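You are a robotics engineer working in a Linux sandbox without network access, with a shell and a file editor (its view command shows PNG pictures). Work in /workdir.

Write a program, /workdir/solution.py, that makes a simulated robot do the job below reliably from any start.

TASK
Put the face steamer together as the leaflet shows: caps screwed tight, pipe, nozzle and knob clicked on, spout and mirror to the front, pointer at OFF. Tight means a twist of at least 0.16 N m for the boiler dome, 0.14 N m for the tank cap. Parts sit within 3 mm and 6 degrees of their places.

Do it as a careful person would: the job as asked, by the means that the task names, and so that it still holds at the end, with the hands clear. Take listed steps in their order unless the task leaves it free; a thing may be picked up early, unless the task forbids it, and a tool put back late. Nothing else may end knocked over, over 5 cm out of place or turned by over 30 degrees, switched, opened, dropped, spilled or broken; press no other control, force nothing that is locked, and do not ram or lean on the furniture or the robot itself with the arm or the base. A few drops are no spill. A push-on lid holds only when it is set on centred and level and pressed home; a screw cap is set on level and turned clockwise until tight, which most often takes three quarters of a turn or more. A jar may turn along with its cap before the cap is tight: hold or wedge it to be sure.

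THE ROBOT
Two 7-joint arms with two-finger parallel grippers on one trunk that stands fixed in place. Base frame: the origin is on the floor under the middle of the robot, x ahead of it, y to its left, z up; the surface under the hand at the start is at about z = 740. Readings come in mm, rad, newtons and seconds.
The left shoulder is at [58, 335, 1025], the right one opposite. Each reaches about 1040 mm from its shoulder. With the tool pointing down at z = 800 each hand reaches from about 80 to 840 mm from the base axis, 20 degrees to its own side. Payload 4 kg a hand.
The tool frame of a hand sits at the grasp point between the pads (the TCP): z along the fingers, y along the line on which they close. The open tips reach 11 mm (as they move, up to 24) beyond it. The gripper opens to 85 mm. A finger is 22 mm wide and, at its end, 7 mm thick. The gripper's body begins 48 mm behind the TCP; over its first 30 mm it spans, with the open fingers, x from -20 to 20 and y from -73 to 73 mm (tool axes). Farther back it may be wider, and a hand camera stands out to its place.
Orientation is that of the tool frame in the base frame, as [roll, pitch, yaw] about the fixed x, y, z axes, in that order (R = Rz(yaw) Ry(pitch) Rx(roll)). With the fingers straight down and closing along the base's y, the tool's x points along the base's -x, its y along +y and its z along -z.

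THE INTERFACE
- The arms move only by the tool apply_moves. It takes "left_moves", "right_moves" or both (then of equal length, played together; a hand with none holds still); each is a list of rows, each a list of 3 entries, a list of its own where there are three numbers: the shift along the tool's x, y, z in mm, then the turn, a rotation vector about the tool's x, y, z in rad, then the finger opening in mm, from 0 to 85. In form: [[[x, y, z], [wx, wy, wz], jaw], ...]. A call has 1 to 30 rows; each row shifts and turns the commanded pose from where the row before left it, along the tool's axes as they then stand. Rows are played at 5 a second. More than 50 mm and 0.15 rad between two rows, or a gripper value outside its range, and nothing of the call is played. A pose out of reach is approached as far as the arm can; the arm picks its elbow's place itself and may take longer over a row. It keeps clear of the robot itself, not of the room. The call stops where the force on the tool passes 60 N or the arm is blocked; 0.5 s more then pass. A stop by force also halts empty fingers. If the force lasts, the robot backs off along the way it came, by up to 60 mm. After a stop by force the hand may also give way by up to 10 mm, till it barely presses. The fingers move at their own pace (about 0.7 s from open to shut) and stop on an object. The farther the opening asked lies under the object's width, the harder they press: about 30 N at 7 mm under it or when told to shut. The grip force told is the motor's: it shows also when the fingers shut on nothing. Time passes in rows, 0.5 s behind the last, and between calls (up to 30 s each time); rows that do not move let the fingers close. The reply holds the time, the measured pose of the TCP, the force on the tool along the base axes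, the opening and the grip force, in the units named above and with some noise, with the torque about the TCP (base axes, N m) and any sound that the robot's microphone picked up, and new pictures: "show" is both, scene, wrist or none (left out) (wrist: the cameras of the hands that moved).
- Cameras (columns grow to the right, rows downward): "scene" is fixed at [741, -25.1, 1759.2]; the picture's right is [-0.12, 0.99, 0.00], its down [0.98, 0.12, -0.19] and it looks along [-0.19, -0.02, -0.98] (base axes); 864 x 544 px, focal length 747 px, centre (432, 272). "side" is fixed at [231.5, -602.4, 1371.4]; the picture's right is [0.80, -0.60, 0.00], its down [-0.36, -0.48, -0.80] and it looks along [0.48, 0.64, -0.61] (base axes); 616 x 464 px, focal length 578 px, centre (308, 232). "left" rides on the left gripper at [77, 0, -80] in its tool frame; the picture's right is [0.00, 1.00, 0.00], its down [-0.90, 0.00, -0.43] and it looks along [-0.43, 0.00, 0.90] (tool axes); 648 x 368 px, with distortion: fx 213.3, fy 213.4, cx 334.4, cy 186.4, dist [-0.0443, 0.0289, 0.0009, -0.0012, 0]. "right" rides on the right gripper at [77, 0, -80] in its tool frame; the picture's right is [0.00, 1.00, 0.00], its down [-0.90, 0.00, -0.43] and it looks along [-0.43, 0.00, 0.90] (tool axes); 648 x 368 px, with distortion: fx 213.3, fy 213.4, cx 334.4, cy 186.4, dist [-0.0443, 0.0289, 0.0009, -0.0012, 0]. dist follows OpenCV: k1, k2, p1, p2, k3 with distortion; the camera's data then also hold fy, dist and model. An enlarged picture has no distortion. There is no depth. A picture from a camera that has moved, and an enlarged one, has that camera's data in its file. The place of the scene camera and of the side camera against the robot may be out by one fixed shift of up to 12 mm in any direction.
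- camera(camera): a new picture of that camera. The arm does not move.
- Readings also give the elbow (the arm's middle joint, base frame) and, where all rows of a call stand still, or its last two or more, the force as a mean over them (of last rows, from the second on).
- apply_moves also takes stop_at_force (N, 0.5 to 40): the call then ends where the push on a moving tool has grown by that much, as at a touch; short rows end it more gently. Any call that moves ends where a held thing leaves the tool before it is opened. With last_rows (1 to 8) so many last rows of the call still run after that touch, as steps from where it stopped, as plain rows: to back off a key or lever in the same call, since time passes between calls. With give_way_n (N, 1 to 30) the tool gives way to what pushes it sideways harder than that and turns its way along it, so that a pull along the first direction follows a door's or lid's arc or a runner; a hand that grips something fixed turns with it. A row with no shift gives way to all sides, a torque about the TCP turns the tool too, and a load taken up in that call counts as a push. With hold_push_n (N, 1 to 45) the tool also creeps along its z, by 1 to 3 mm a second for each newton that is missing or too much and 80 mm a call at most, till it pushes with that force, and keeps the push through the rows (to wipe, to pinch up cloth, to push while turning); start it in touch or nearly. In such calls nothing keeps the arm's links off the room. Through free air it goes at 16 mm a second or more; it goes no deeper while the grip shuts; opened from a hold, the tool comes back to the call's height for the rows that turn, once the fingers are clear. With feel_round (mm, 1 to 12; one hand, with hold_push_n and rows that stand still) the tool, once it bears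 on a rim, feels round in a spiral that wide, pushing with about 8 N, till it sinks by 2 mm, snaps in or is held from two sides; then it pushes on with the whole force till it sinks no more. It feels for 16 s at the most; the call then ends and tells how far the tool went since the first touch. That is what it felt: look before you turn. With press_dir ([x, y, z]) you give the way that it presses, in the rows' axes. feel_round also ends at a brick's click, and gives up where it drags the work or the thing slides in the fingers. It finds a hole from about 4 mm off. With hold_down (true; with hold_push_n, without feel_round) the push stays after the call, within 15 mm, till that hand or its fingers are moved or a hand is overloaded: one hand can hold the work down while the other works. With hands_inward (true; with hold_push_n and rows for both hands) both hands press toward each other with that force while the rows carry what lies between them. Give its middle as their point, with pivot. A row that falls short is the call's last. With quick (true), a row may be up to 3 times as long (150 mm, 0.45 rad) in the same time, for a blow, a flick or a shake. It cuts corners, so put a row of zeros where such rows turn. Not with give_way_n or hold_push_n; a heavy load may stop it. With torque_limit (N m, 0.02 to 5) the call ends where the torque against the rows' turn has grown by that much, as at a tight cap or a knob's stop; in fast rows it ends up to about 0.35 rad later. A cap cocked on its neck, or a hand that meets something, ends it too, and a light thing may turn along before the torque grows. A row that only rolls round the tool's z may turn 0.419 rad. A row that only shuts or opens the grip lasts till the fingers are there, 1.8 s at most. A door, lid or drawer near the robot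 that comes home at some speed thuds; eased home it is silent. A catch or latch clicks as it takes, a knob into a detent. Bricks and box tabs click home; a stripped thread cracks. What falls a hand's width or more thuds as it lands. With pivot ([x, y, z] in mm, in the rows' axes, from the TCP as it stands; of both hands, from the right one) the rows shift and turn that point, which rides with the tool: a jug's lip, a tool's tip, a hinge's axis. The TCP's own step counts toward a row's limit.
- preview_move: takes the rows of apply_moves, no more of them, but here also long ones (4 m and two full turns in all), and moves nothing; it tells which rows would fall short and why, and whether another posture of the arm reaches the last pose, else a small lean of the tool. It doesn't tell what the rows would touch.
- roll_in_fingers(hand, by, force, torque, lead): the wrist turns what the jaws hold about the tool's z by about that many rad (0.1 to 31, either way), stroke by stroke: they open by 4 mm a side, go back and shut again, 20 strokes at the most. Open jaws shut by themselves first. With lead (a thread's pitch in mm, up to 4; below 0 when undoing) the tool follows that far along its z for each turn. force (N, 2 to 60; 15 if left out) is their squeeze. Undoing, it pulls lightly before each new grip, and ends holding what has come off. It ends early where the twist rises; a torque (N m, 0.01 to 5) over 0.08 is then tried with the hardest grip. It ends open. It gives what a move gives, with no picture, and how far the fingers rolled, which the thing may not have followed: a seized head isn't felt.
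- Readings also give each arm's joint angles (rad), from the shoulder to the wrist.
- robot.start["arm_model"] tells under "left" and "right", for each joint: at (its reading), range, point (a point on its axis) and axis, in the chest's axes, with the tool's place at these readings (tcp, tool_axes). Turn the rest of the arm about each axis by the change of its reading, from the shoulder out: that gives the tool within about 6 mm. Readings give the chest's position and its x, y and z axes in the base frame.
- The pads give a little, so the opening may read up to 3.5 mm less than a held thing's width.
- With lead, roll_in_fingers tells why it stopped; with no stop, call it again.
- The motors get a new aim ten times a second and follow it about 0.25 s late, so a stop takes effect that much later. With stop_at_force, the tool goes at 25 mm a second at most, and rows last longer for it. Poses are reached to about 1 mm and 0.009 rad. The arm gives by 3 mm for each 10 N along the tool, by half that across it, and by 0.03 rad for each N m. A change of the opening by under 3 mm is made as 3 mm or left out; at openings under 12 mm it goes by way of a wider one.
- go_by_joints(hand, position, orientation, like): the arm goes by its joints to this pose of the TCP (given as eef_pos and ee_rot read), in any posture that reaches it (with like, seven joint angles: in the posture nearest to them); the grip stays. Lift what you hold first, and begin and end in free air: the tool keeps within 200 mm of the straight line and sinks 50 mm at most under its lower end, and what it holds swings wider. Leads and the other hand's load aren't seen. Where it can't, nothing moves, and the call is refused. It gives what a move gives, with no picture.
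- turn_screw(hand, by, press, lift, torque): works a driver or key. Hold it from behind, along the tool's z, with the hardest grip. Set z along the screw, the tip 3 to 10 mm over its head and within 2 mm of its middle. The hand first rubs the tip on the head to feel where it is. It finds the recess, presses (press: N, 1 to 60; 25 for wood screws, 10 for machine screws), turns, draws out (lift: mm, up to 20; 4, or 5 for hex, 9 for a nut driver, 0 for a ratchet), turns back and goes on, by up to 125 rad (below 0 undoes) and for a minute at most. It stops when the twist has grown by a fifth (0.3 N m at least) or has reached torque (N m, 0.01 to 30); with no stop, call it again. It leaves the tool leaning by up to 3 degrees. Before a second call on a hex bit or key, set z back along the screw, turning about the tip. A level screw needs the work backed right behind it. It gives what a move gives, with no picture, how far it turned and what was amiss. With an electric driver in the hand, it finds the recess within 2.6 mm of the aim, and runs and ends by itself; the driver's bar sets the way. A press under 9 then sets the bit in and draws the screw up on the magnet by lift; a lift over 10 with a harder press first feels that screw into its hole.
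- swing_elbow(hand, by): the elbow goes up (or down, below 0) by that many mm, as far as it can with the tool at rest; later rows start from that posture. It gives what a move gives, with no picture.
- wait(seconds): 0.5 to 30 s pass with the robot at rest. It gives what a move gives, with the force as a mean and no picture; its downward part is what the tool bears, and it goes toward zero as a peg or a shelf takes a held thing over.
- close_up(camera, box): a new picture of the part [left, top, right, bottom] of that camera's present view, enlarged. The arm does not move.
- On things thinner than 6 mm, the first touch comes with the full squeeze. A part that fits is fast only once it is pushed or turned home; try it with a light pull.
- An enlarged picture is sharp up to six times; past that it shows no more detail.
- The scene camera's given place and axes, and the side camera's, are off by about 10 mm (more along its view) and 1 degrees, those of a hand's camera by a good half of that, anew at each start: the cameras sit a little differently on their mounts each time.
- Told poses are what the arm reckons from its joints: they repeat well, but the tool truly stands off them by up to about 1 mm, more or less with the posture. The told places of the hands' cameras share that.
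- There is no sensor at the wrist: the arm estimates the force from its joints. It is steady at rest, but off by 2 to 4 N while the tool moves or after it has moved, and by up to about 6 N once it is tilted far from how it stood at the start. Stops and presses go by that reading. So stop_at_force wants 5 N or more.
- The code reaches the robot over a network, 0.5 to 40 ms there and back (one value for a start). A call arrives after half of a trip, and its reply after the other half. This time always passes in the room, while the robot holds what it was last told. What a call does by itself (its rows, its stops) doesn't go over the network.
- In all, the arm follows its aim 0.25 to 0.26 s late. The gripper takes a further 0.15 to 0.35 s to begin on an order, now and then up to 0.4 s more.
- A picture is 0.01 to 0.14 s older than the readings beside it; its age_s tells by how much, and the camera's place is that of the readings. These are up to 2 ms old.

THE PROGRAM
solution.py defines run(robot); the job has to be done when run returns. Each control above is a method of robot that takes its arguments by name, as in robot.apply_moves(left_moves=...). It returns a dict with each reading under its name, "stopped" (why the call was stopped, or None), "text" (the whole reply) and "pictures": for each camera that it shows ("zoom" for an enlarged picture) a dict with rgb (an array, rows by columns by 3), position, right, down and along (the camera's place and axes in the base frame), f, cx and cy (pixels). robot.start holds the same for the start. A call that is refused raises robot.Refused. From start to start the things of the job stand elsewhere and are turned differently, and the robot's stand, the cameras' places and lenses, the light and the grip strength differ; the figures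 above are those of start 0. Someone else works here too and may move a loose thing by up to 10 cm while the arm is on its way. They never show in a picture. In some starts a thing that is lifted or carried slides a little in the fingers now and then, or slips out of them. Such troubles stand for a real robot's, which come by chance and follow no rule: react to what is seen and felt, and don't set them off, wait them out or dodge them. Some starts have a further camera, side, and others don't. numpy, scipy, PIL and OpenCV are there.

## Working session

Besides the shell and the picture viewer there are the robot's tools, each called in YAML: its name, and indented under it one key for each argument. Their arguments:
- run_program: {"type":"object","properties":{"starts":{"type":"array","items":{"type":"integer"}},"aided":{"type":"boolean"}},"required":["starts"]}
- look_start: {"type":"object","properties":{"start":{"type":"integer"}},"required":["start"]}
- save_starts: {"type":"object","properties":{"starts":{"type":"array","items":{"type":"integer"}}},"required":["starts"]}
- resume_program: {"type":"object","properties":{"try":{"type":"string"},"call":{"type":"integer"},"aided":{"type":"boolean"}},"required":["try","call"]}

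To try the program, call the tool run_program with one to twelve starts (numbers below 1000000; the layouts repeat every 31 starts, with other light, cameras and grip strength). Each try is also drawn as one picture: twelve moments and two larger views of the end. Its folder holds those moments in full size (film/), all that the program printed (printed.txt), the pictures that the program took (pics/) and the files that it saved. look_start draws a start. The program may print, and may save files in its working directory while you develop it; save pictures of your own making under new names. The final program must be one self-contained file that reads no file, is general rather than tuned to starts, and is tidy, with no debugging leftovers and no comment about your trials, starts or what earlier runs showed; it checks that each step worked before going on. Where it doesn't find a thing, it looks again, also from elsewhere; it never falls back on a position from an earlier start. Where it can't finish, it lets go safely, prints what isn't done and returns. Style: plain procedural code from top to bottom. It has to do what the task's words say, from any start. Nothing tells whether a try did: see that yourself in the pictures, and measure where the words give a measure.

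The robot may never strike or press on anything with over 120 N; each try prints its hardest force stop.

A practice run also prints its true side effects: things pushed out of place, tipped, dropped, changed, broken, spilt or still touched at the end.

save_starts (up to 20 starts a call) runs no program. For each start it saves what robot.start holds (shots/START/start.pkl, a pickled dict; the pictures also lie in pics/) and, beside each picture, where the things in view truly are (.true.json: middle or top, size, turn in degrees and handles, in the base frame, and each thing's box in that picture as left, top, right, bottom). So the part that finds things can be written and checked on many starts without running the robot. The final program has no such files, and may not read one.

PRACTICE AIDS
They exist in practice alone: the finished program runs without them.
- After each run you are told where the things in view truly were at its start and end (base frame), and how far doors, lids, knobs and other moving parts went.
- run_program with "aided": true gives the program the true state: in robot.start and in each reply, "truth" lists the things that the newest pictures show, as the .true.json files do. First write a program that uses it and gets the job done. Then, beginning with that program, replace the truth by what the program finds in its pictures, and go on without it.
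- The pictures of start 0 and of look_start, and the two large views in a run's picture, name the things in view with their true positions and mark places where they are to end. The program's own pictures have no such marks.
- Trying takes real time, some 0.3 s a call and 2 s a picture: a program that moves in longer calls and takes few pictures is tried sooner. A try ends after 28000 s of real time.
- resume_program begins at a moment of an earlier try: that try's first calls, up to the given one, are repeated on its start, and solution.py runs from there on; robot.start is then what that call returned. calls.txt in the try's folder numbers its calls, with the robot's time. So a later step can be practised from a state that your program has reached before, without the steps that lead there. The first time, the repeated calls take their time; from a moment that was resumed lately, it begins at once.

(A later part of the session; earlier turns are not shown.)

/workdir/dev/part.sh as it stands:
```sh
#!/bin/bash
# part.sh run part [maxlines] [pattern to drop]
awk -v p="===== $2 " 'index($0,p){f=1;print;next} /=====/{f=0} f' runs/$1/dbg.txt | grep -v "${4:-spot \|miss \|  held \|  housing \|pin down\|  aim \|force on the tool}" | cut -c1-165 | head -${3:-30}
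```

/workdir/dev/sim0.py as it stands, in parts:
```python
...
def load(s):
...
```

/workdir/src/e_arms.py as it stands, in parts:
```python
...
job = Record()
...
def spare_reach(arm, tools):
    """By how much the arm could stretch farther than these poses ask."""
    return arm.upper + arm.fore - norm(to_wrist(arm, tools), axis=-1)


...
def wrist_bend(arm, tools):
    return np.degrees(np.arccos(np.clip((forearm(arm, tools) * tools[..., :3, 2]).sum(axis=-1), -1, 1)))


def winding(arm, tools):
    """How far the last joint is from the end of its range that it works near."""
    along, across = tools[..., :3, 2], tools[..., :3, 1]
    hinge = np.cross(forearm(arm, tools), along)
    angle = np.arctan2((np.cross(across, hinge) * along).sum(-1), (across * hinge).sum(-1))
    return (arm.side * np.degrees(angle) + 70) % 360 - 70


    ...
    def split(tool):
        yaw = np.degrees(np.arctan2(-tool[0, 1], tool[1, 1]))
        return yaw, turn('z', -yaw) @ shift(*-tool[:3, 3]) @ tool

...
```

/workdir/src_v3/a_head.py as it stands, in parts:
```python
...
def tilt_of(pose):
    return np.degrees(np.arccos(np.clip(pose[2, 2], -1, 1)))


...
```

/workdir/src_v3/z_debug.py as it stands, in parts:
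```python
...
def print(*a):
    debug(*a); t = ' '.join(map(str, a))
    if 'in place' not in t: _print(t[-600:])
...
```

run_program:
  starts: [101,102,103,104,105,106,107,108]
  aided: true

```text
start 101: the program ran to its end; ended at 1326 s after 633 calls; force stops 0; side effects: none; picture: runs/019_start101/film.png
truly, at the start (base frame, mm): steamer housing middle [673.0, 54.0, 772.0], turned -95.0 degrees; boiler cup middle [576.0, 255.0, 772.0], turned -92.0 degrees; sealing ring middle [775.0, 374.0, 755.0], turned -92.0 degrees; herb basket middle [771.0, 249.0, 759.0], turned -92.0 degrees; cucumber chunk middle [728.0, 310.0, 764.0], turned -92.0 degrees; water tank middle [579.0, -296.0, 790.0], turned -83.0 degrees; filter cartridge middle [664.0, -165.0, 779.0], turned -83.0 degrees; battery pack middle [678.0, -284.0, 772.0], turned -83.0 degrees; scent vial middle [621.0, -230.0, 768.0], turned -83.0 degrees; stem mirror middle [775.0, -278.0, 821.0], turned -83.0 degrees; boiler dome middle [585.0, 379.0, 783.0], turned -92.0 degrees; steam pipe middle [671.0, 247.0, 771.0], turned -92.0 degrees; nozzle head middle [682.0, 382.0, 769.0], turned -127.0 degrees; tank cap middle [565.0, -177.0, 758.0], turned -83.0 degrees; timer knob middle [758.0, -149.0, 753.0], turned -33.0 degrees; blue tank tray middle [666.0, -225.0, 752.0], turned -83.0 degrees
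truly, at the end (base frame, mm): steamer housing middle [673.0, 54.0, 772.0], turned -95.0 degrees; boiler cup middle [693.0, 104.0, 794.0], turned -97.0 degrees; sealing ring middle [693.0, 105.0, 808.0], turned -127.0 degrees; herb basket middle [692.0, 104.0, 817.0], turned -106.0 degrees; cucumber chunk middle [694.0, 104.0, 826.0], turned -107.0 degrees; water tank middle [690.0, -3.0, 818.0], turned 174.0 degrees; filter cartridge middle [689.0, -2.0, 839.0], turned -78.0 degrees; battery pack middle [622.0, -1.0, 794.0], turned -95.0 degrees; scent vial middle [627.0, 59.0, 796.0], turned -67.0 degrees; stem mirror middle [734.0, 47.0, 849.0], turned -95.0 degrees; boiler dome middle [693.0, 104.0, 832.0], turned 82.0 degrees; steam pipe middle [693.0, 104.0, 882.0], turned -97.0 degrees; nozzle head middle [683.0, 105.0, 921.0], turned -96.0 degrees; tank cap middle [690.0, -3.0, 866.0], turned 129.0 degrees; timer knob middle [629.0, 117.0, 801.0], turned -95.0 degrees; blue boiler tray middle [678.0, 312.0, 746.0], turned -92.0 degrees
cup 36, tank* 304, filter 59, ring* 88, basket* 71, cucumber 27, dome* 130, cap 111, knob* 162, vial* 71, battery 29, pipe 44, nozzle* 84, mirror 40

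start 102: the program ran to its end; ended at 1228 s after 607 calls; force stops 0; side effects: none; picture: runs/019_start102/film.png
truly, at the start (base frame, mm): steamer housing middle [641.0, -6.0, 772.0], turned -83.0 degrees; boiler cup middle [567.0, 200.0, 772.0], turned -90.0 degrees; sealing ring middle [762.0, 325.0, 755.0], turned -90.0 degrees; herb basket middle [762.0, 200.0, 759.0], turned -90.0 degrees; cucumber chunk middle [717.0, 260.0, 764.0], turned -90.0 degrees; water tank middle [565.0, -336.0, 790.0], turned -91.0 degrees; filter cartridge middle [668.0, -219.0, 779.0], turned -91.0 degrees; battery pack middle [665.0, -339.0, 772.0], turned -91.0 degrees; scent vial middle [616.0, -277.0, 768.0], turned -91.0 degrees; stem mirror middle [762.0, -346.0, 821.0], turned -91.0 degrees; boiler dome middle [572.0, 325.0, 783.0], turned -90.0 degrees; steam pipe middle [662.0, 195.0, 771.0], turned -90.0 degrees; nozzle head middle [669.0, 331.0, 769.0], turned -125.0 degrees; tank cap middle [568.0, -216.0, 758.0], turned -91.0 degrees; timer knob middle [763.0, -216.0, 753.0], turned -41.0 degrees; blue boiler tray middle [667.0, 260.0, 746.0], turned -90.0 degrees
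truly, at the end (base frame, mm): steamer housing middle [641.0, -6.0, 772.0], turned -83.0 degrees; boiler cup middle [650.0, 48.0, 794.0], turned -96.0 degrees; sealing ring middle [649.0, 48.0, 808.0], turned -123.0 degrees; herb basket middle [649.0, 48.0, 817.0], turned -103.0 degrees; cucumber chunk middle [650.0, 47.0, 826.0], turned -113.0 degrees; water tank middle [669.0, -58.0, 818.0], turned 6.0 degrees; filter cartridge middle [670.0, -57.0, 839.0], turned -76.0 degrees; battery pack middle [603.0, -71.0, 794.0], turned -83.0 degrees; scent vial middle [596.0, -11.0, 796.0], turned -41.0 degrees; stem mirror middle [702.0, -1.0, 849.0], turned -83.0 degrees; boiler dome middle [650.0, 48.0, 832.0], turned 97.0 degrees; steam pipe middle [650.0, 48.0, 882.0], turned -137.0 degrees; nozzle head middle [640.0, 47.0, 920.0], turned -83.0 degrees; tank cap middle [669.0, -58.0, 866.0], turned 75.0 degrees; timer knob middle [584.0, 46.0, 801.0], turned -82.0 degrees; blue tank tray middle [661.0, -278.0, 752.0], turned -92.0 degrees
cup* 101, tank* 84, filter 28, ring* 86, basket 26, cucumber 26, dome* 129, cap 90, knob* 80, vial* 75, battery* 167, pipe* 189, nozzle 38, mirror 38

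start 103: the program ran to its end; ended at 1353 s after 646 calls; force stops 0; side effects: none; picture: runs/019_start103/film.png
truly, at the start (base frame, mm): steamer housing middle [646.0, 47.0, 772.0], turned -100.0 degrees; boiler cup middle [519.0, 263.0, 772.0], turned -83.0 degrees; sealing ring middle [698.0, 410.0, 755.0], turned -83.0 degrees; herb basket middle [712.0, 285.0, 759.0], turned -83.0 degrees; cucumber chunk middle [661.0, 340.0, 764.0], turned -83.0 degrees; water tank middle [499.0, -282.0, 790.0], turned -95.0 degrees; filter cartridge middle [610.0, -172.0, 779.0], turned -95.0 degrees; battery pack middle [599.0, -291.0, 772.0], turned -95.0 degrees; scent vial middle [554.0, -227.0, 768.0], turned -95.0 degrees; stem mirror middle [695.0, -305.0, 821.0], turned -95.0 degrees; boiler dome middle [509.0, 387.0, 783.0], turned -83.0 degrees; steam pipe middle [614.0, 269.0, 771.0], turned -83.0 degrees; nozzle head middle [605.0, 404.0, 769.0], turned -118.0 degrees; tank cap middle [510.0, -163.0, 758.0], turned -95.0 degrees; timer knob middle [705.0, -175.0, 753.0], turned -45.0 degrees; blue tank tray middle [599.0, -231.0, 752.0], turned -95.0 degrees
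truly, at the end (base frame, mm): steamer housing middle [642.0, 48.0, 772.0], turned -103.0 degrees; boiler cup middle [668.0, 96.0, 794.0], turned -92.0 degrees; sealing ring middle [668.0, 95.0, 808.0], turned -124.0 degrees; herb basket middle [668.0, 95.0, 817.0], turned -106.0 degrees; cucumber chunk middle [668.0, 96.0, 826.0], turned 160.0 degrees; water tank middle [652.0, -10.0, 818.0], turned -14.0 degrees; filter cartridge middle [652.0, -11.0, 839.0], turned 151.0 degrees; battery pack middle [585.0, 0.0, 794.0], turned -103.0 degrees; scent vial middle [598.0, 58.0, 796.0], turned -5.0 degrees; stem mirror middle [702.0, 32.0, 849.0], turned -103.0 degrees; boiler dome middle [668.0, 95.0, 832.0], turned 84.0 degrees; steam pipe middle [668.0, 95.0, 882.0], turned -106.0 degrees; nozzle head middle [659.0, 98.0, 920.0], turned -103.0 degrees; tank cap middle [652.0, -10.0, 866.0], turned 101.0 degrees; timer knob middle [606.0, 116.0, 801.0], turned -102.0 degrees; blue boiler tray middle [611.0, 334.0, 746.0], turned -83.0 degrees
cup* 119, tank* 74, filter* 283, ring 41, basket 26, cucumber* 122, dome 100, cap* 151, knob* 87, vial 92, battery* 71, pipe 43, nozzle 38, mirror 37

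start 104: the program ran to its end; ended at 1450 s after 735 calls; force stops 0; side effects: none; picture: runs/019_start104/film.png
truly, at the start (base frame, mm): steamer housing middle [693.0, 13.0, 772.0], turned -90.0 degrees; boiler cup middle [564.0, 207.0, 772.0], turned -93.0 degrees; sealing ring middle [765.0, 322.0, 755.0], turned -93.0 degrees; herb basket middle [759.0, 197.0, 759.0], turned -93.0 degrees; cucumber chunk middle [717.0, 260.0, 764.0], turned -93.0 degrees; water tank middle [562.0, -311.0, 790.0], turned -98.0 degrees; filter cartridge middle [678.0, -206.0, 779.0], turned -98.0 degrees; battery pack middle [661.0, -325.0, 772.0], turned -98.0 degrees; scent vial middle [620.0, -259.0, 768.0], turned -98.0 degrees; stem mirror middle [757.0, -343.0, 821.0], turned -98.0 degrees; boiler dome middle [576.0, 332.0, 783.0], turned -93.0 degrees; steam pipe middle [659.0, 197.0, 771.0], turned -93.0 degrees; nozzle head middle [673.0, 333.0, 769.0], turned -128.0 degrees; tank cap middle [579.0, -192.0, 758.0], turned -98.0 degrees; timer knob middle [772.0, -214.0, 753.0], turned -48.0 degrees; blue tank tray middle [664.0, -265.0, 752.0], turned -98.0 degrees
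truly, at the end (base frame, mm): steamer housing middle [696.0, 20.0, 772.0], turned -93.0 degrees; boiler cup middle [713.0, 71.0, 794.0], turned -102.0 degrees; sealing ring middle [713.0, 71.0, 808.0], turned -112.0 degrees; herb basket middle [713.0, 70.0, 817.0], turned -105.0 degrees; cucumber chunk middle [713.0, 71.0, 826.0], turned -116.0 degrees; water tank middle [715.0, -36.0, 818.0], turned -94.0 degrees; filter cartridge middle [714.0, -35.0, 839.0], turned -84.0 degrees; battery pack middle [647.0, -37.0, 794.0], turned -93.0 degrees; scent vial middle [650.0, 23.0, 796.0], turned -69.0 degrees; stem mirror middle [759.0, 16.0, 849.0], turned -93.0 degrees; boiler dome middle [713.0, 71.0, 832.0], turned 24.0 degrees; steam pipe middle [713.0, 71.0, 882.0], turned -106.0 degrees; nozzle head middle [704.0, 72.0, 921.0], turned -92.0 degrees; tank cap middle [715.0, -36.0, 866.0], turned 81.0 degrees; timer knob middle [649.0, 80.0, 801.0], turned -93.0 degrees; blue tank tray middle [664.0, -267.0, 752.0], turned -98.0 degrees
cup* 122, tank* 192, filter* 110, ring 40, basket 25, cucumber 26, dome* 222, cap* 168, knob* 87, vial* 69, battery* 179, pipe 37, nozzle 38, mirror 52

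start 105: the program ran to its end; ended at 1120 s after 580 calls; force stops 0; side effects: none; picture: runs/019_start105/film.png
truly, at the start (base frame, mm): steamer housing middle [642.0, -53.0, 772.0], turned -99.0 degrees; boiler cup middle [512.0, 162.0, 772.0], turned -91.0 degrees; sealing ring middle [709.0, 284.0, 755.0], turned -91.0 degrees; herb basket middle [707.0, 159.0, 759.0], turned -91.0 degrees; cucumber chunk middle [663.0, 220.0, 764.0], turned -91.0 degrees; water tank middle [520.0, -378.0, 790.0], turned -95.0 degrees; filter cartridge middle [631.0, -268.0, 779.0], turned -95.0 degrees; battery pack middle [619.0, -388.0, 772.0], turned -95.0 degrees; scent vial middle [575.0, -323.0, 768.0], turned -95.0 degrees; stem mirror middle [715.0, -401.0, 821.0], turned -95.0 degrees; boiler dome middle [519.0, 287.0, 783.0], turned -91.0 degrees; steam pipe middle [607.0, 155.0, 771.0], turned -91.0 degrees; nozzle head middle [616.0, 291.0, 769.0], turned -126.0 degrees; tank cap middle [531.0, -259.0, 758.0], turned -95.0 degrees; timer knob middle [726.0, -272.0, 753.0], turned -45.0 degrees; blue boiler tray middle [613.0, 220.0, 746.0], turned -91.0 degrees
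truly, at the end (base frame, mm): steamer housing middle [638.0, -49.0, 772.0], turned -102.0 degrees; boiler cup middle [663.0, -2.0, 794.0], turned -113.0 degrees; sealing ring middle [663.0, -1.0, 808.0], turned -107.0 degrees; herb basket middle [663.0, -2.0, 817.0], turned -102.0 degrees; cucumber chunk middle [663.0, -2.0, 826.0], turned -112.0 degrees; water tank middle [649.0, -108.0, 818.0], turned -13.0 degrees; filter cartridge middle [648.0, -109.0, 839.0], turned -20.0 degrees; battery pack middle [582.0, -99.0, 794.0], turned -102.0 degrees; scent vial middle [594.0, -40.0, 796.0], turned -68.0 degrees; stem mirror middle [695.0, -63.0, 849.0], turned -102.0 degrees; boiler dome middle [664.0, -2.0, 832.0], turned 58.0 degrees; steam pipe middle [664.0, -2.0, 882.0], turned -115.0 degrees; nozzle head middle [654.0, 0.0, 920.0], turned -102.0 degrees; tank cap middle [649.0, -108.0, 866.0], turned 52.0 degrees; timer knob middle [601.0, 18.0, 801.0], turned -102.0 degrees; blue tank tray middle [620.0, -330.0, 752.0], turned -96.0 degrees
cup 35, tank* 103, filter* 135, ring* 87, basket 25, cucumber 27, dome* 166, cap 98, knob 36, vial* 70, battery 35, pipe* 112, nozzle 39, mirror 79

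start 106: the program ran to its end; ended at 1063 s after 551 calls; force stops 0; side effects: none; picture: runs/019_start106/film.png
truly, at the start (base frame, mm): steamer housing middle [640.0, 5.0, 772.0], turned -92.0 degrees; boiler cup middle [525.0, 197.0, 772.0], turned -88.0 degrees; sealing ring middle [716.0, 328.0, 755.0], turned -88.0 degrees; herb basket middle [720.0, 203.0, 759.0], turned -88.0 degrees; cucumber chunk middle [673.0, 261.0, 764.0], turned -88.0 degrees; water tank middle [531.0, -305.0, 790.0], turned -93.0 degrees; filter cartridge middle [636.0, -190.0, 779.0], turned -93.0 degrees; battery pack middle [631.0, -310.0, 772.0], turned -93.0 degrees; scent vial middle [584.0, -248.0, 768.0], turned -93.0 degrees; stem mirror middle [727.0, -320.0, 821.0], turned -93.0 degrees; boiler dome middle [526.0, 322.0, 783.0], turned -88.0 degrees; steam pipe middle [620.0, 195.0, 771.0], turned -88.0 degrees; nozzle head middle [623.0, 331.0, 769.0], turned -123.0 degrees; tank cap middle [536.0, -186.0, 758.0], turned -93.0 degrees; timer knob middle [731.0, -190.0, 753.0], turned -43.0 degrees; blue boiler tray middle [623.0, 260.0, 746.0], turned -88.0 degrees
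truly, at the end (base frame, mm): steamer housing middle [639.0, 8.0, 772.0], turned -100.0 degrees; boiler cup middle [662.0, 56.0, 794.0], turned -107.0 degrees; sealing ring middle [663.0, 57.0, 808.0], turned -129.0 degrees; herb basket middle [662.0, 56.0, 817.0], turned -107.0 degrees; cucumber chunk middle [662.0, 56.0, 826.0], turned -104.0 degrees; water tank middle [652.0, -50.0, 818.0], turned -11.0 degrees; filter cartridge middle [653.0, -49.0, 839.0], turned -94.0 degrees; battery pack middle [585.0, -44.0, 794.0], turned -100.0 degrees; scent vial middle [595.0, 15.0, 796.0], turned -72.0 degrees; stem mirror middle [700.0, -5.0, 849.0], turned -100.0 degrees; boiler dome middle [663.0, 56.0, 832.0], turned 90.0 degrees; steam pipe middle [663.0, 56.0, 882.0], turned -96.0 degrees; nozzle head middle [653.0, 58.0, 921.0], turned -100.0 degrees; tank cap middle [652.0, -50.0, 866.0], turned 74.0 degrees; timer knob middle [713.0, -105.0, 749.0], turned 78.0 degrees; blue boiler tray middle [623.0, 260.0, 746.0], turned -88.0 degrees
cup 35, tank* 102, filter 27, ring* 85, basket 25, cucumber* 102, dome* 133, cap* 128, knob FAIL, vial 41, battery* 74, pipe* 87, nozzle* 80, mirror 38

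start 107: the program ran to its end; ended at 1157 s after 576 calls; force stops 0; side effects: none; picture: runs/019_start107/film.png
truly, at the start (base frame, mm): steamer housing middle [658.0, 17.0, 772.0], turned -89.0 degrees; boiler cup middle [567.0, 200.0, 772.0], turned -90.0 degrees; sealing ring middle [762.0, 325.0, 755.0], turned -90.0 degrees; herb basket middle [762.0, 200.0, 759.0], turned -90.0 degrees; cucumber chunk middle [717.0, 260.0, 764.0], turned -90.0 degrees; water tank middle [536.0, -316.0, 790.0], turned -101.0 degrees; filter cartridge middle [657.0, -218.0, 779.0], turned -101.0 degrees; battery pack middle [634.0, -336.0, 772.0], turned -101.0 degrees; scent vial middle [596.0, -267.0, 768.0], turned -101.0 degrees; stem mirror middle [728.0, -359.0, 821.0], turned -101.0 degrees; boiler dome middle [572.0, 325.0, 783.0], turned -90.0 degrees; steam pipe middle [662.0, 195.0, 771.0], turned -90.0 degrees; nozzle head middle [669.0, 331.0, 769.0], turned -125.0 degrees; tank cap middle [559.0, -198.0, 758.0], turned -101.0 degrees; timer knob middle [751.0, -231.0, 753.0], turned -51.0 degrees; blue tank tray middle [640.0, -276.0, 752.0], turned -101.0 degrees
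truly, at the end (base frame, mm): steamer housing middle [658.0, 18.0, 772.0], turned -92.0 degrees; boiler cup middle [674.0, 69.0, 794.0], turned -101.0 degrees; sealing ring middle [674.0, 69.0, 808.0], turned 4.0 degrees; herb basket middle [674.0, 69.0, 817.0], turned -101.0 degrees; cucumber chunk middle [674.0, 69.0, 826.0], turned -79.0 degrees; water tank middle [678.0, -38.0, 818.0], turned -3.0 degrees; filter cartridge middle [678.0, -38.0, 839.0], turned -84.0 degrees; battery pack middle [610.0, -41.0, 794.0], turned -92.0 degrees; scent vial middle [612.0, 19.0, 796.0], turned -62.0 degrees; stem mirror middle [719.0, 14.0, 849.0], turned -92.0 degrees; boiler dome middle [674.0, 69.0, 832.0], turned 96.0 degrees; steam pipe middle [674.0, 69.0, 882.0], turned -99.0 degrees; nozzle head middle [665.0, 69.0, 921.0], turned -92.0 degrees; tank cap middle [678.0, -38.0, 866.0], turned 131.0 degrees; timer knob middle [609.0, 77.0, 801.0], turned -92.0 degrees; blue tank tray middle [640.0, -276.0, 752.0], turned -101.0 degrees
cup* 118, tank* 77, filter 28, ring* 178, basket 25, cucumber* 70, dome* 136, cap* 139, knob* 82, vial 28, battery 33, pipe* 86, nozzle 38, mirror 48

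start 108: the program ran to its end; ended at 7083 s after 2915 calls; force stops 0; side effects: none; picture: runs/019_start108/film.png
truly, at the start (base frame, mm): steamer housing middle [690.0, -52.0, 772.0], turned -92.0 degrees; boiler cup middle [567.0, 150.0, 772.0], turned -90.0 degrees; sealing ring middle [762.0, 275.0, 755.0], turned -90.0 degrees; herb basket middle [762.0, 150.0, 759.0], turned -90.0 degrees; cucumber chunk middle [717.0, 210.0, 764.0], turned -90.0 degrees; water tank middle [576.0, -377.0, 790.0], turned -87.0 degrees; filter cartridge middle [669.0, -252.0, 779.0], turned -87.0 degrees; battery pack middle [676.0, -372.0, 772.0], turned -87.0 degrees; scent vial middle [622.0, -315.0, 768.0], turned -87.0 degrees; stem mirror middle [773.0, -372.0, 821.0], turned -87.0 degrees; boiler dome middle [572.0, 275.0, 783.0], turned -90.0 degrees; steam pipe middle [662.0, 145.0, 771.0], turned -90.0 degrees; nozzle head middle [669.0, 281.0, 769.0], turned -125.0 degrees; tank cap middle [569.0, -258.0, 758.0], turned -87.0 degrees; timer knob middle [764.0, -242.0, 753.0], turned -37.0 degrees; blue tank tray middle [667.0, -312.0, 752.0], turned -87.0 degrees
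truly, at the end (base frame, mm): steamer housing middle [680.0, -27.0, 776.0], turned -110.0 degrees; boiler cup middle [711.0, 16.0, 800.0], turned -119.0 degrees; sealing ring middle [711.0, 15.0, 815.0], turned -109.0 degrees; herb basket middle [710.0, 14.0, 824.0], turned -118.0 degrees; cucumber chunk middle [708.0, 12.0, 832.0], turned -122.0 degrees; water tank middle [681.0, -88.0, 820.0], turned -20.0 degrees; filter cartridge middle [680.0, -90.0, 841.0], turned 83.0 degrees; battery pack middle [616.0, -69.0, 796.0], turned -110.0 degrees; scent vial middle [462.0, -149.0, 750.0], turned -4.0 degrees; stem mirror middle [737.0, -56.0, 852.0], turned -110.0 degrees; boiler dome middle [711.0, 14.0, 838.0], turned 32.0 degrees; steam pipe middle [662.0, 147.0, 771.0], turned -90.0 degrees; nozzle head middle [669.0, 282.0, 769.0], turned -125.0 degrees; tank cap middle [603.0, -225.0, 758.0], turned -108.0 degrees; timer knob middle [471.0, -47.0, 749.0], turned 1.0 degrees; blue tank tray middle [667.0, -315.0, 752.0], turned -87.0 degrees
cup 32, tank* 75, filter* 132, ring* 88, basket 26, cucumber* 71, dome FAIL, cap FAIL, knob FAIL, vial FAIL, battery* 192, mirror FAIL
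```

```bash
cd /workdir; dev/part.sh 019_start106 knob 30; dev/part.sh 019_start108 dome 60
```

```text
[364 700] ===== knob real 1202 cpu 90
[364 700] plan knob right cost 3.5 w 28.0 lean 15 tilt 0->0 tool -15/-0->-15/0 wind 13->98 bend 39->75  
[368 709]   hover 0.51 [ 0.26  0.23 -0.05 -0.   -0.    2.52] true-est [-0.8 -0.4 -0.1] tilt 0/0 yaw 0
[371 713]   grip 27.60 33.10 [ 0.52 -0.02 -0.14 -0.02 -0.01  0.09]
[373 717]    ! heard: thud
[373 717]    ! DROPPED knob [662.12 -51.35 908.96]
[382 737] inspect knob [ 712. -108.  740.] score 0.27 [ 712.92 -104.49  757.07] true-est [-0.  -0.4  1.1] tilt 180/179 yaw -45
[382 737] plan knob left cost inf w 28.0 lean 0 tilt 179->0 tool 1/0->0/0 wind 204->38 bend 128->35 staged 
[382 737] FAILED no hand can bring the knob to its place
[243 492] ===== dome real 777 cpu 84
[243 492] plan dome left cost 3.6 w 60.0 lean 15 tilt 0->0 tool -15/-0->-15/0 wind 85->32 bend 35->58  
[247 500]   hover 0.54 [-0.06 -0.52  0.21  0.   -0.01  0.  ] true-est [-0.3  1.3 -0.8] tilt 0/0 yaw 0
[250 507]   grip 59.50 33.90 [ 0.17  0.7  -0.48 -0.5   0.02  0.01]
[252 510]    ! DROPPED dome [617.19 181.11 819.94]
[261 528] inspect dome [568. 276. 744.] score 0.52 [572.15 273.1  744.13] true-est [-0.1  0.9 -0.6] tilt 0/0 yaw 0
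[261 528] plan dome left cost 3.6 w 60.0 lean 15 tilt 0->0 tool -15/0->-15/0 wind 87->32 bend 36->58  
[265 547]   hover 0.57 [-0.05 -0.16  0.06 -0.   -0.01  0.  ] true-est [-0.2  0.9 -0.8] tilt 0/0 yaw 0
[268 553]   grip 59.20 33.80 [-0.36 -0.24 -0.31 -0.36 -0.11 -0.18]
[271 559]        chose 0.67 w 59.20 true-est [-0.2  1.6 -0.5] tilt 0/0 yaw 0
[273 560]        chose 0.69 w 59.20 true-est [-0.7  1.4 -0. ] tilt 0/0 yaw 0
[277 567]   down [ 0.4   0.41  3.58 -0.17  0.19 -0.09] [1.4, 2.2, 2.1]
[278 569]   stroke (-21, 49) turned 21 z 3.9 [-0.3, -0.07, -0.17] [-1.3, 1.6, 4.2] 59.20
[279 570]      twist 0.14 [-0.37, -0.18, -0.31] [-1.8, 2.2, -0.2] 
[282 578]   stroke (-21, 49) turned 91 z 1.8 [-0.37, -0.3, -0.24] [-5.3, 5.6, 0.8] 58.80
[283 580]      twist 0.04 [-0.33, -0.23, -0.28] [-1.5, 2.3, -0.3] 
[286 588]   stroke (-21, 49) turned 161 z 1.7 [-0.46, 0.15, -0.19] [-4.7, 9.6, 4.2] 59.20
[287 589]      twist 0.06 [-0.34, 0.06, -0.25] [-0.5, 2.3, 0.4] 
[290 596]    ! stopped in row 4 (left hand): the torque grew by the amount asked
[290 596]   stroke (-21, 49) turned 181 z 0.9 [-0.03, -0.38, -0.17] [-1.7, 0.5, 0.3] 59.50
[291 597]      twist -0.01 [0.0, -0.36, -0.16] [-2.5, 0.0, 0.0] 
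[294 602]   stroke (-21, 49) turned 191 z 2.0 [-0.09, -0.21, -0.23] [-1.6, -1.6, 2.2] 59.50
[295 603]      twist 0.01 [-0.11, -0.13, -0.24] [-1.8, 0.8, 0.6] 
[298 610]   stroke (-21, 49) turned 261 z 2.9 [-0.39, -0.09, -0.17] [-6.0, 5.0, 5.5] 59.80
[299 611]      twist -0.01 [-0.14, -0.19, -0.16] [-0.9, 0.5, 1.3] 
[302 621]   stroke (-21, 49) turned 331 z -2.4 [-0.19, -0.13, -0.17] [-2.3, 6.2, 1.0] 59.80
[303 622]      twist 0.03 [-0.17, -0.18, -0.2] [-1.6, 0.2, -0.1] 
[306 630]   stroke (-21, 49) turned 401 z 0.7 [-0.12, -0.28, -0.04] [-3.3, 10.8, 4.5] 58.50
[307 632]      twist 0.20 [-0.18, -0.28, -0.24] [-1.7, 1.0, 0.3] 
[310 640]    ! stopped in row 9 (left hand): the torque grew by the amount asked
[310 640]   stroke (-21, 49) turned 456 z -3.8 [-0.18, -0.15, -0.19] [-1.7, 0.2, 0.4] 52.40
[311 641]      twist 0.01 [-0.14, -0.22, -0.2] [-2.2, 0.2, 0.2] 
[314 644]   stroke (-21, 49) turned 466 z -2.2 [0.04, -0.06, 0.0] [-1.7, 2.7, -1.1] 52.70
[315 645]      twist 0.31 [-0.11, -0.02, -0.31] [-0.5, 1.2, -0.4] 
[318 651]    ! stopped in row 5 (left hand): the torque grew by the amount asked
[318 651]   stroke (-21, 49) turned 488 z -1.9 [0.04, -0.41, -0.21] [-4.1, -0.6, 0.9] 52.40
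[319 652]      twist 0.03 [0.04, -0.42, -0.24] [-3.2, 0.1, 0.6] 
[321 655]    ! stopped in row 1 (left hand): the held thing left the tool
[322 657]   stroke (-21, 49) turned 498 z -1.6 [-0.1, -0.06, -0.1] [-4.3, 5.1, 2.5] 53.70
[323 659]      twist 0.17 [-0.02, -0.09, -0.27] [-1.0, 0.6, 0.8] 
[326 664]    ! stopped in row 5 (left hand): the torque grew by the amount asked
[326 664]   stroke (-21, 49) turned 523 z -2.5 [-0.2, -0.24, -0.28] [-4.0, 2.7, 0.3] 52.70
[327 665]      twist 0.00 [-0.27, -0.21, -0.28] [-2.5, 2.4, -0.4] 
[329 668]    ! stopped in row 1 (left hand): the held thing left the tool
[330 670]   stroke (-21, 49) turned 533 z -2.2 [-0.07, -0.61, 0.1] [-8.0, 4.9, 1.5] 54.40
[331 672]      twist 0.20 [0.01, -0.31, -0.1] [-1.8, 0.4, 0.4] 
[334 677]    ! stopped in row 5 (left hand): the torque grew by the amount asked
[334 677]   stroke (-21, 49) turned 560 z -2.5 [-0.13, -0.09, -0.32] [-1.7, -0.2, 1.8] 52.40
[335 678]      twist -0.04 [0.0, -0.17, -0.28] [-1.6, 0.2, 0.5] 
[338 682]   stroke (-21, 49) turned 570 z -3.3 [-0.06, 0.08, -0.11] [-4.2, 4.6, -0.2] 53.00
[339 684]      twist 0.11 [-0.14, -0.07, -0.22] [-1.1, 1.3, -0.2] 
[342 689]    ! stopped in row 6 (left hand): the torque grew by the amount asked
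[342 689]   stroke (-21, 49) turned 607 z -2.7 [-0.4, -0.3, -0.35] [-2.0, 2.2, 0.3] 52.40
[343 690]      twist 0.01 [-0.38, -0.33, -0.36] [-2.4, 2.4, 0.6] 
[346 694]   stroke (-21, 49) turned 617 z -3.2 [-0.14, 0.14, -0.04] [-4.8, 2.9, 0.1] 52.70
[347 696]      twist 0.17 [-0.2, 0.08, -0.21] [0.5, 1.4, 0.1] 
[350 703]   stroke (-21, 49) turned 687 z -1.4 [0.25, -0.16, 0.01] [-5.9, 5.6, 2.1] 52.40
[351 705]      twist 0.24 [-0.14, -0.14, -0.23] [-1.0, 1.2, 0.4] 
[354 712]   stroke (-21, 49) turned 757 z 0.1 [-0.13, -0.08, -0.15] [-6.9, 5.7, 1.7] 52.00
[355 714]      twist 0.09 [-0.14, -0.04, -0.24] [-0.9, 1.1, -0.2] 
```

```bash
cd /workdir && ls runs/019_start108/film | head -20; dev/part.sh 019_start108 dome 2000 | grep -v "stroke\|twist\|stopped in" | sed -n 12,60p | cut -c1-150
```

```text
00_0s.png
01_188s.png
02_712s.png
03_1258s.png
04_2119s.png
05_2662s.png
06_2960s.png
07_3777s.png
08_5143s.png
09_6126s.png
10_6604s.png
11_7083s.png
[277 567]   down [ 0.4   0.41  3.58 -0.17  0.19 -0.09] [1.4, 2.2, 2.1]
[398 803]   check 0.02/0.04 [ 0.04  0.01  0.11 -0.09  0.   -0.  ] [ 0.44  0.31  6.5   0.75 -0.44  0.  ] true-est [48.3  6.4 -0.5] tilt 0/0 yaw 0
[403 810]   search housing 50 0.16
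[403 810]   search housing 140 0.20
[405 814]   search housing 50 0.16
[405 814]   search housing 140 0.17
[407 818]   search housing 50 0.08
[407 818]   search housing 140 0.16
[407 818]   check 0.03/0.03 [-0.18  0.14  0.03  0.19  0.27  0.  ] [-0.33 -0.38  8.32 -0.01 -0.07  0.  ] true-est [48.3  6.4 -0.5] tilt 0/0 yaw 0
[411 826]   search housing 50 0.15
[411 826]   search housing 140 0.21
[413 831]   search housing 50 0.16
[413 831]   search housing 140 0.17
[415 835]   search housing 50 0.16
[415 835]   search housing 140 0.17
[415 835]   check 0.03/0.03 [-0.14 -0.07  0.05  0.11 -0.32  0.  ] [ 0.16 -0.09  8.13  1.06  0.47  0.  ] true-est [48.3  6.4 -0.5] tilt 0/0 yaw 0
[423 855] inspect dome [792.   8. 740.] score 0.15 [768.05   2.28 741.33] true-est [-9.7  1.3 51.3] tilt 0/5 yaw 0
[430 882] inspect dome [784. -40. 740.] score 0.16 [779.87 -19.53 776.8 ] true-est [-12.6  61.1  55.4] tilt 0/90 yaw 0
[436 905] inspect dome [706.71  -2.4  792.  ] score 0.51 [754.8    4.64 792.11] true-est [ 0.4 -0.9  0.4] tilt 0/0 yaw 0
[436 905] plan dome right cost 3.3 w 60.0 lean 22 tilt 0->0 tool -22/-0->-22/0 wind 39->44 bend 55->47  
[440 923]   hover 0.40 [-0.06 -0.08  0.14 -0.   -0.05 -0.  ] true-est [-0.  -0.1  0.2] tilt 0/0 yaw 0
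[443 929]   grip 59.80 34.00 [-0.05  0.89 -1.33 -0.17  0.16 -0.24]
[447 935]        chose 0.59 w 60.50 true-est [-0.4 -0.3  0.7] tilt 0/0 yaw 0
[449 938]   set down [ 0.24 -0.09 -0.64  0.26 -0.25 -0.27]
[458 961] inspect dome [755.     4.12 792.  ] score 0.55 [755.55   3.43 792.53] true-est [-0.4  0.5 -0. ] tilt 0/0 yaw 0
[458 961] plan dome left cost 3.6 w 60.0 lean 22 tilt 0->0 tool -22/-0->-22/0 wind 33->52 bend 51->51  
[462 978]   hover 0.42 [-0.25  0.1   0.22  0.02  0.02 -0.  ] true-est [-0.2  0.8 -0.2] tilt 0/0 yaw 0
[465 984]   grip 59.80 34.40 [-0.49  1.16  0.44 -0.35 -0.07 -0.33]
[469 990]        chose 0.60 w 59.80 true-est [-0.7  1.2 -0.7] tilt 3/3 yaw 0
[471 993]   set down [ 0.3  -0.69  0.38  0.04  0.52  0.06]
[480 1008] inspect dome [755.19   3.19 792.  ] score 0.53 [755.2    3.23 792.72] true-est [-0.1  0.7 -0.2] tilt 0/0 yaw 0
[480 1008] plan dome right cost 5.6 w 60.0 lean 30 tilt 0->0 tool -30/-0->-30/0 wind 69->85 bend 56->62  
[485 1029]   hover 0.41 [ 0.39 -0.34 -0.21 -0.    0.    0.  ] true-est [0.4 0.2 0.3] tilt 0/0 yaw 0
[488 1036]   grip 59.50 34.00 [ 0.32  1.17  0.06  0.02 -0.34  0.08]
[492 1041]        chose 0.47 w 59.80 true-est [-0.2  0.7  0.8] tilt 0/1 yaw 0
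[494 1044]   set down [-0.49  0.04 -0.81 -0.19  0.59 -0.07]
[503 1068] inspect dome [754.55   3.79 792.  ] score 0.56 [754.38   3.3  792.68] true-est [-0.3  0.5 -0.2] tilt 0/0 yaw 0
[503 1068] plan dome left cost 5.7 w 60.0 lean 15 tilt 0->0 tool -15/-0->-15/0 wind 19->20 bend 64->56  
[507 1085]   hover 0.49 [-0.02  0.21 -0.08  0.06  0.   -0.  ] true-est [-0.1  1.  -0.1] tilt 0/0 yaw 0
[510 1091]   grip 59.50 34.30 [ 0.24  0.99 -0.48  0.01  0.28 -0.27]
[514 1097]        chose 0.60 w 58.80 true-est [-0.8  1.1 -0.1] tilt 0/0 yaw 0
[516 1100]   set down [0.44 1.62 0.17 0.4  0.35 0.45]
[525 1116] inspect dome [754.12   2.98 792.  ] score 0.54 [755.08   4.7  792.97] true-est [ 0.1  1.2 -0.5] tilt 0/0 yaw 0
[525 1116] plan dome left cost 6.2 w 60.0 lean 30 tilt 0->0 tool -30/-0->-30/0 wind 71->83 bend 57->59  
[529 1132]   hover 0.36 [ 0.15  0.2  -0.33  0.03  0.01 -0.  ] true-est [ 0.1  1.7 -0. ] tilt 0/0 yaw 0
[532 1138]   grip 59.80 33.90 [-0.11  1.21 -0.32 -0.12 -0.14 -0.3 ]
[537 1145]   check 0.03/0.08 [-0.01 -0.16 -0.15  0.98  0.09  0.  ] [-1.73  2.6  10.09 -7.68  2.45 -0.  ] true-est [ 4.3 17.4  5.5] tilt 2/0 yaw 0
[542 1153]   search housing 50 0.19
[542 1153]   search housing 140 0.17
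```

View /workdir/runs/019_start108/film.png

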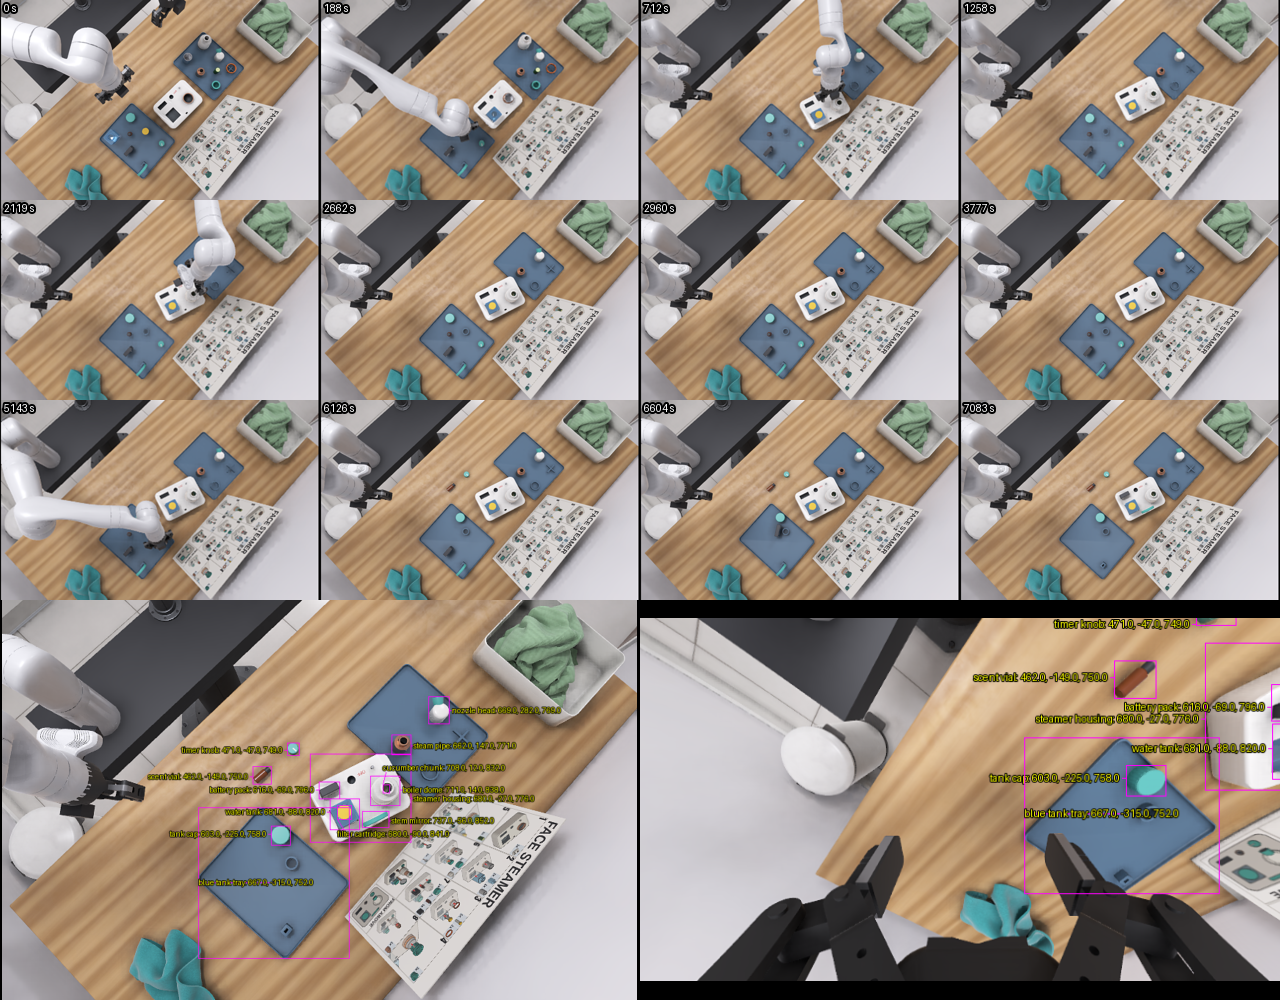

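```bash
cd /workdir && export OMP_NUM_THREADS=1 OPENBLAS_NUM_THREADS=1; cat > dev/t_joints.py <<'E'
exec(open('/workdir/dev/sim0.py').read())
d,hand,a,b=sys.argv[1],sys.argv[2],int(sys.argv[3]),int(sys.argv[4])
load(0); arm=job.arms[hand=='right']
L=pickle.load(open(d+'/log.pkl','rb'))
C=[l.split() for l in open(d+'/calls.txt')]; C=[c for c in C if c and c[0].isdigit() and c[3]=='apply_moves']
J=[j for j in L['joints'] if j[0]==hand]
for c,j in zip(C,J):
    if a<=int(c[0])<=b:
        t=j[1]; print(c[0],c[1],t[:3,3].round(1),'yaw %.0f tilt %.1f'%(np.degrees(np.arctan2(-t[0,1],t[1,1])),180-tilt_of(t)),'spare %.0f wind %.0f bend %.0f'%(spare_reach(arm,t),winding(arm,t),wrist_bend(arm,t)),np.array(j[2]),np.array(j[3]).round())
E
python3 dev/t_joints.py runs/019_start108 left 272 312; cat dev/t_screw.py
```

```text
272 560.5 [703.   -1.1 909. ] yaw -2 tilt 15.2 spare 54 wind 31 bend 67 [ 0.39  0.99 -0.43  0.8   0.54  1.2   2.43] [ 387.  203. 1257.]
274 561.8 [703.   -1.2 908.8] yaw -2 tilt 15.2 spare 54 wind 31 bend 67 [ 0.39  0.99 -0.43  0.8   0.54  1.2   2.43] [ 387.  203. 1257.]
275 562.5 [703.2  -0.6 906.3] yaw -1 tilt 15.2 spare 56 wind 32 bend 66 [ 0.38  0.99 -0.43  0.81  0.54  1.19  2.42] [ 388.  206. 1258.]
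276 563.3 [702.3  -1.4 902.4] yaw -2 tilt 15.7 spare 59 wind 32 bend 65 [ 0.39  0.99 -0.43  0.83  0.55  1.17  2.41] [ 386.  204. 1259.]
277 567.0 [703.8  -1.2 850. ] yaw -2 tilt 15.1 spare 67 wind 33 bend 59 [ 0.38  1.04 -0.41  0.89  0.56  1.08  2.39] [ 399.  201. 1239.]
278 568.6 [703.8   0.1 850.3] yaw -22 tilt 15.1 spare 76 wind 7 bend 55 [ 0.28  1.04 -0.54  0.94  0.58  1.02  2.76] [ 409.  235. 1240.]
279 569.9 [703.8  -0.1 848. ] yaw -22 tilt 15.1 spare 76 wind 7 bend 55 [ 0.28  1.04 -0.53  0.94  0.59  1.02  2.76] [ 409.  235. 1240.]
280 572.9 [704.1  -5.2 848.6] yaw 47 tilt 15.3 spare 11 wind 82 bend 86 [ 0.55  1.23 -0.21  0.41  0.46  1.48  1.66] [ 400.  127. 1167.]
281 574.7 [703.4  -4.6 849. ] yaw 47 tilt 15.3 spare 11 wind 82 bend 86 [ 0.55  1.23 -0.2   0.41  0.46  1.48  1.66] [ 400.  126. 1166.]
282 578.1 [703.9   0.9 848.2] yaw -22 tilt 15.1 spare 77 wind 7 bend 55 [ 0.28  1.04 -0.53  0.94  0.57  1.01  2.76] [ 408.  235. 1241.]
283 579.8 [703.9   1.  848.2] yaw -22 tilt 15.2 spare 77 wind 7 bend 55 [ 0.28  1.04 -0.53  0.95  0.58  1.01  2.76] [ 408.  235. 1241.]
284 582.8 [705.3  -6.4 847.9] yaw 47 tilt 15.4 spare 10 wind 82 bend 86 [ 0.56  1.24 -0.19  0.4   0.45  1.48  1.66] [ 400.  124. 1164.]
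285 584.6 [704.5  -5.4 848.6] yaw 47 tilt 15.4 spare 10 wind 82 bend 87 [ 0.56  1.24 -0.19  0.39  0.45  1.49  1.67] [ 400.  124. 1163.]
286 587.6 [705.6   1.7 848.1] yaw -22 tilt 15.4 spare 77 wind 6 bend 54 [ 0.29  1.04 -0.52  0.94  0.57  1.    2.77] [ 408.  234. 1241.]
287 589.1 [705.6   1.8 848.1] yaw -23 tilt 15.5 spare 78 wind 6 bend 54 [ 0.28  1.04 -0.52  0.95  0.57  1.    2.77] [ 408.  235. 1241.]
288 592.1 [704.9  -8.5 845.8] yaw 47 tilt 15.2 spare 8 wind 82 bend 88 [ 0.56  1.25 -0.19  0.36  0.44  1.5   1.67] [ 401.  121. 1157.]
289 593.9 [704.4  -8.4 847.2] yaw 47 tilt 15.2 spare 7 wind 82 bend 89 [ 0.56  1.26 -0.19  0.35  0.44  1.51  1.68] [ 401.  121. 1156.]
290 595.7 [703.7  -5.5 847.3] yaw 27 tilt 15.3 spare 37 wind 64 bend 72 [ 0.51  1.12 -0.24  0.68  0.48  1.26  1.94] [ 393.  151. 1209.]
291 597.2 [703.4  -5.8 847.1] yaw 27 tilt 15.3 spare 37 wind 64 bend 72 [ 0.51  1.12 -0.24  0.68  0.48  1.26  1.94] [ 393.  151. 1209.]
292 598.2 [703.4  -3.  847.4] yaw 28 tilt 15.3 spare 38 wind 64 bend 72 [ 0.51  1.12 -0.24  0.68  0.48  1.26  1.93] [ 393.  152. 1211.]
293 600.1 [704.   -4.8 848.3] yaw 27 tilt 15.4 spare 39 wind 64 bend 71 [ 0.51  1.11 -0.24  0.68  0.48  1.25  1.94] [ 393.  152. 1211.]
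294 601.5 [703.7  -3.3 848.4] yaw 17 tilt 15.4 spare 51 wind 54 bend 66 [ 0.47  1.08 -0.28  0.78  0.5   1.17  2.08] [ 392.  167. 1226.]
295 602.8 [703.   -2.5 847.1] yaw 17 tilt 15.4 spare 51 wind 54 bend 66 [ 0.47  1.08 -0.28  0.78  0.5   1.17  2.08] [ 392.  167. 1225.]
296 604.7 [703.9  -4.  846.6] yaw 48 tilt 15.1 spare 11 wind 82 bend 86 [ 0.56  1.24 -0.18  0.4   0.43  1.48  1.67] [ 400.  125. 1164.]
297 606.7 [705.6  -6.5 849.6] yaw 47 tilt 15.1 spare 10 wind 82 bend 86 [ 0.56  1.23 -0.18  0.4   0.43  1.48  1.67] [ 400.  125. 1165.]
298 609.6 [703.7   3.2 849.3] yaw -22 tilt 15.2 spare 78 wind 7 bend 54 [ 0.29  1.03 -0.5   0.95  0.55  1.    2.77] [ 406.  235. 1244.]
299 611.4 [703.7   3.3 849.2] yaw -22 tilt 15.2 spare 79 wind 6 bend 54 [ 0.28  1.03 -0.5   0.96  0.55  1.    2.77] [ 406.  235. 1244.]
300 614.3 [705.7  -8.  843. ] yaw 47 tilt 15.6 spare 9 wind 82 bend 87 [ 0.57  1.25 -0.17  0.38  0.43  1.49  1.67] [ 400.  120. 1157.]
301 616.1 [704.8  -7.3 844.5] yaw 47 tilt 15.6 spare 9 wind 82 bend 87 [ 0.57  1.25 -0.17  0.37  0.43  1.5   1.67] [ 400.  120. 1156.]
302 620.6 [708.5   1.7 844. ] yaw -22 tilt 15.3 spare 75 wind 7 bend 55 [ 0.3   1.04 -0.49  0.93  0.55  1.    2.78] [ 408.  230. 1238.]
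303 622.4 [708.5   1.8 844. ] yaw -22 tilt 15.3 spare 75 wind 7 bend 55 [ 0.3   1.04 -0.49  0.93  0.55  1.    2.78] [ 408.  230. 1239.]
304 625.3 [701.6 -10.6 844.8] yaw 47 tilt 15.6 spare 11 wind 83 bend 86 [ 0.57  1.24 -0.16  0.41  0.42  1.48  1.66] [ 397.  119. 1163.]
305 627.1 [703.6 -13.9 848.4] yaw 47 tilt 15.3 spare 10 wind 82 bend 86 [ 0.57  1.23 -0.16  0.4   0.42  1.47  1.67] [ 397.  120. 1165.]
306 630.5 [705.6   3.4 847.1] yaw -22 tilt 15.3 spare 77 wind 7 bend 54 [ 0.3   1.03 -0.48  0.95  0.55  1.    2.77] [ 406.  230. 1243.]
307 632.0 [705.6   3.7 847. ] yaw -22 tilt 15.3 spare 78 wind 7 bend 54 [ 0.3   1.03 -0.48  0.95  0.55  1.    2.77] [ 406.  230. 1243.]
308 635.0 [700.7 -14.6 842.7] yaw 47 tilt 14.7 spare 11 wind 82 bend 86 [ 0.57  1.24 -0.17  0.41  0.41  1.47  1.67] [ 398.  120. 1163.]
309 636.3 [700.3 -22.6 847.1] yaw 46 tilt 14.5 spare 11 wind 82 bend 85 [ 0.57  1.23 -0.17  0.41  0.41  1.46  1.67] [ 396.  119. 1166.]
310 639.5 [703.   -3.3 842.6] yaw -7 tilt 15.2 spare 71 wind 27 bend 57 [ 0.38  1.04 -0.38  0.91  0.52  1.03  2.48] [ 398.  201. 1240.]
311 640.6 [702.7  -3.4 842.5] yaw -7 tilt 15.2 spare 71 wind 27 bend 57 [ 0.38  1.04 -0.38  0.91  0.52  1.03  2.48] [ 398.  201. 1240.]
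312 641.5 [703.6  -0.7 845.1] yaw -6 tilt 15.5 spare 73 wind 27 bend 56 [ 0.38  1.03 -0.38  0.93  0.52  1.02  2.48] [ 397.  204. 1244.]
import re,sys,glob
for d in sys.argv[1:]:
    import os
    f=d+'/dbg.txt' if os.path.exists(d+'/dbg.txt') else d+'/printed.txt'
    t=open(f).read()
    for n in ('dome','cap'):
        m=re.search(r'===== %s(.*?)(=====|\Z)'%n,t,re.S)
        if not m: continue
        s=m.group(1); out=[]; stop=False
        for l in s.splitlines():
            if 'torque grew' in l: stop=True
            a=re.search(r'stroke (\(.*?\)) turned (-?\d+)',l)
            if a: cur=a.group(2)+('!' if stop else ''); stop=False; rng=a.group(1)
            a=re.search(r'twist (-?[\d.]+)',l)
            if a: out.append(cur+':'+a.group(1).replace('0.','.'))
        g=re.search(r'grip [\d.]+ ([\d.]+)',s); c=re.findall(r'check .*?\[(.*?)\]',s); lean=re.search(r'lean (-?\d+)',s).group(1)
        print(d[-2:],n,'F'+g.group(1)[:2],'L'+lean,'z'+(c[-1].split()[2] if c else '?'),' '.join(out))
```

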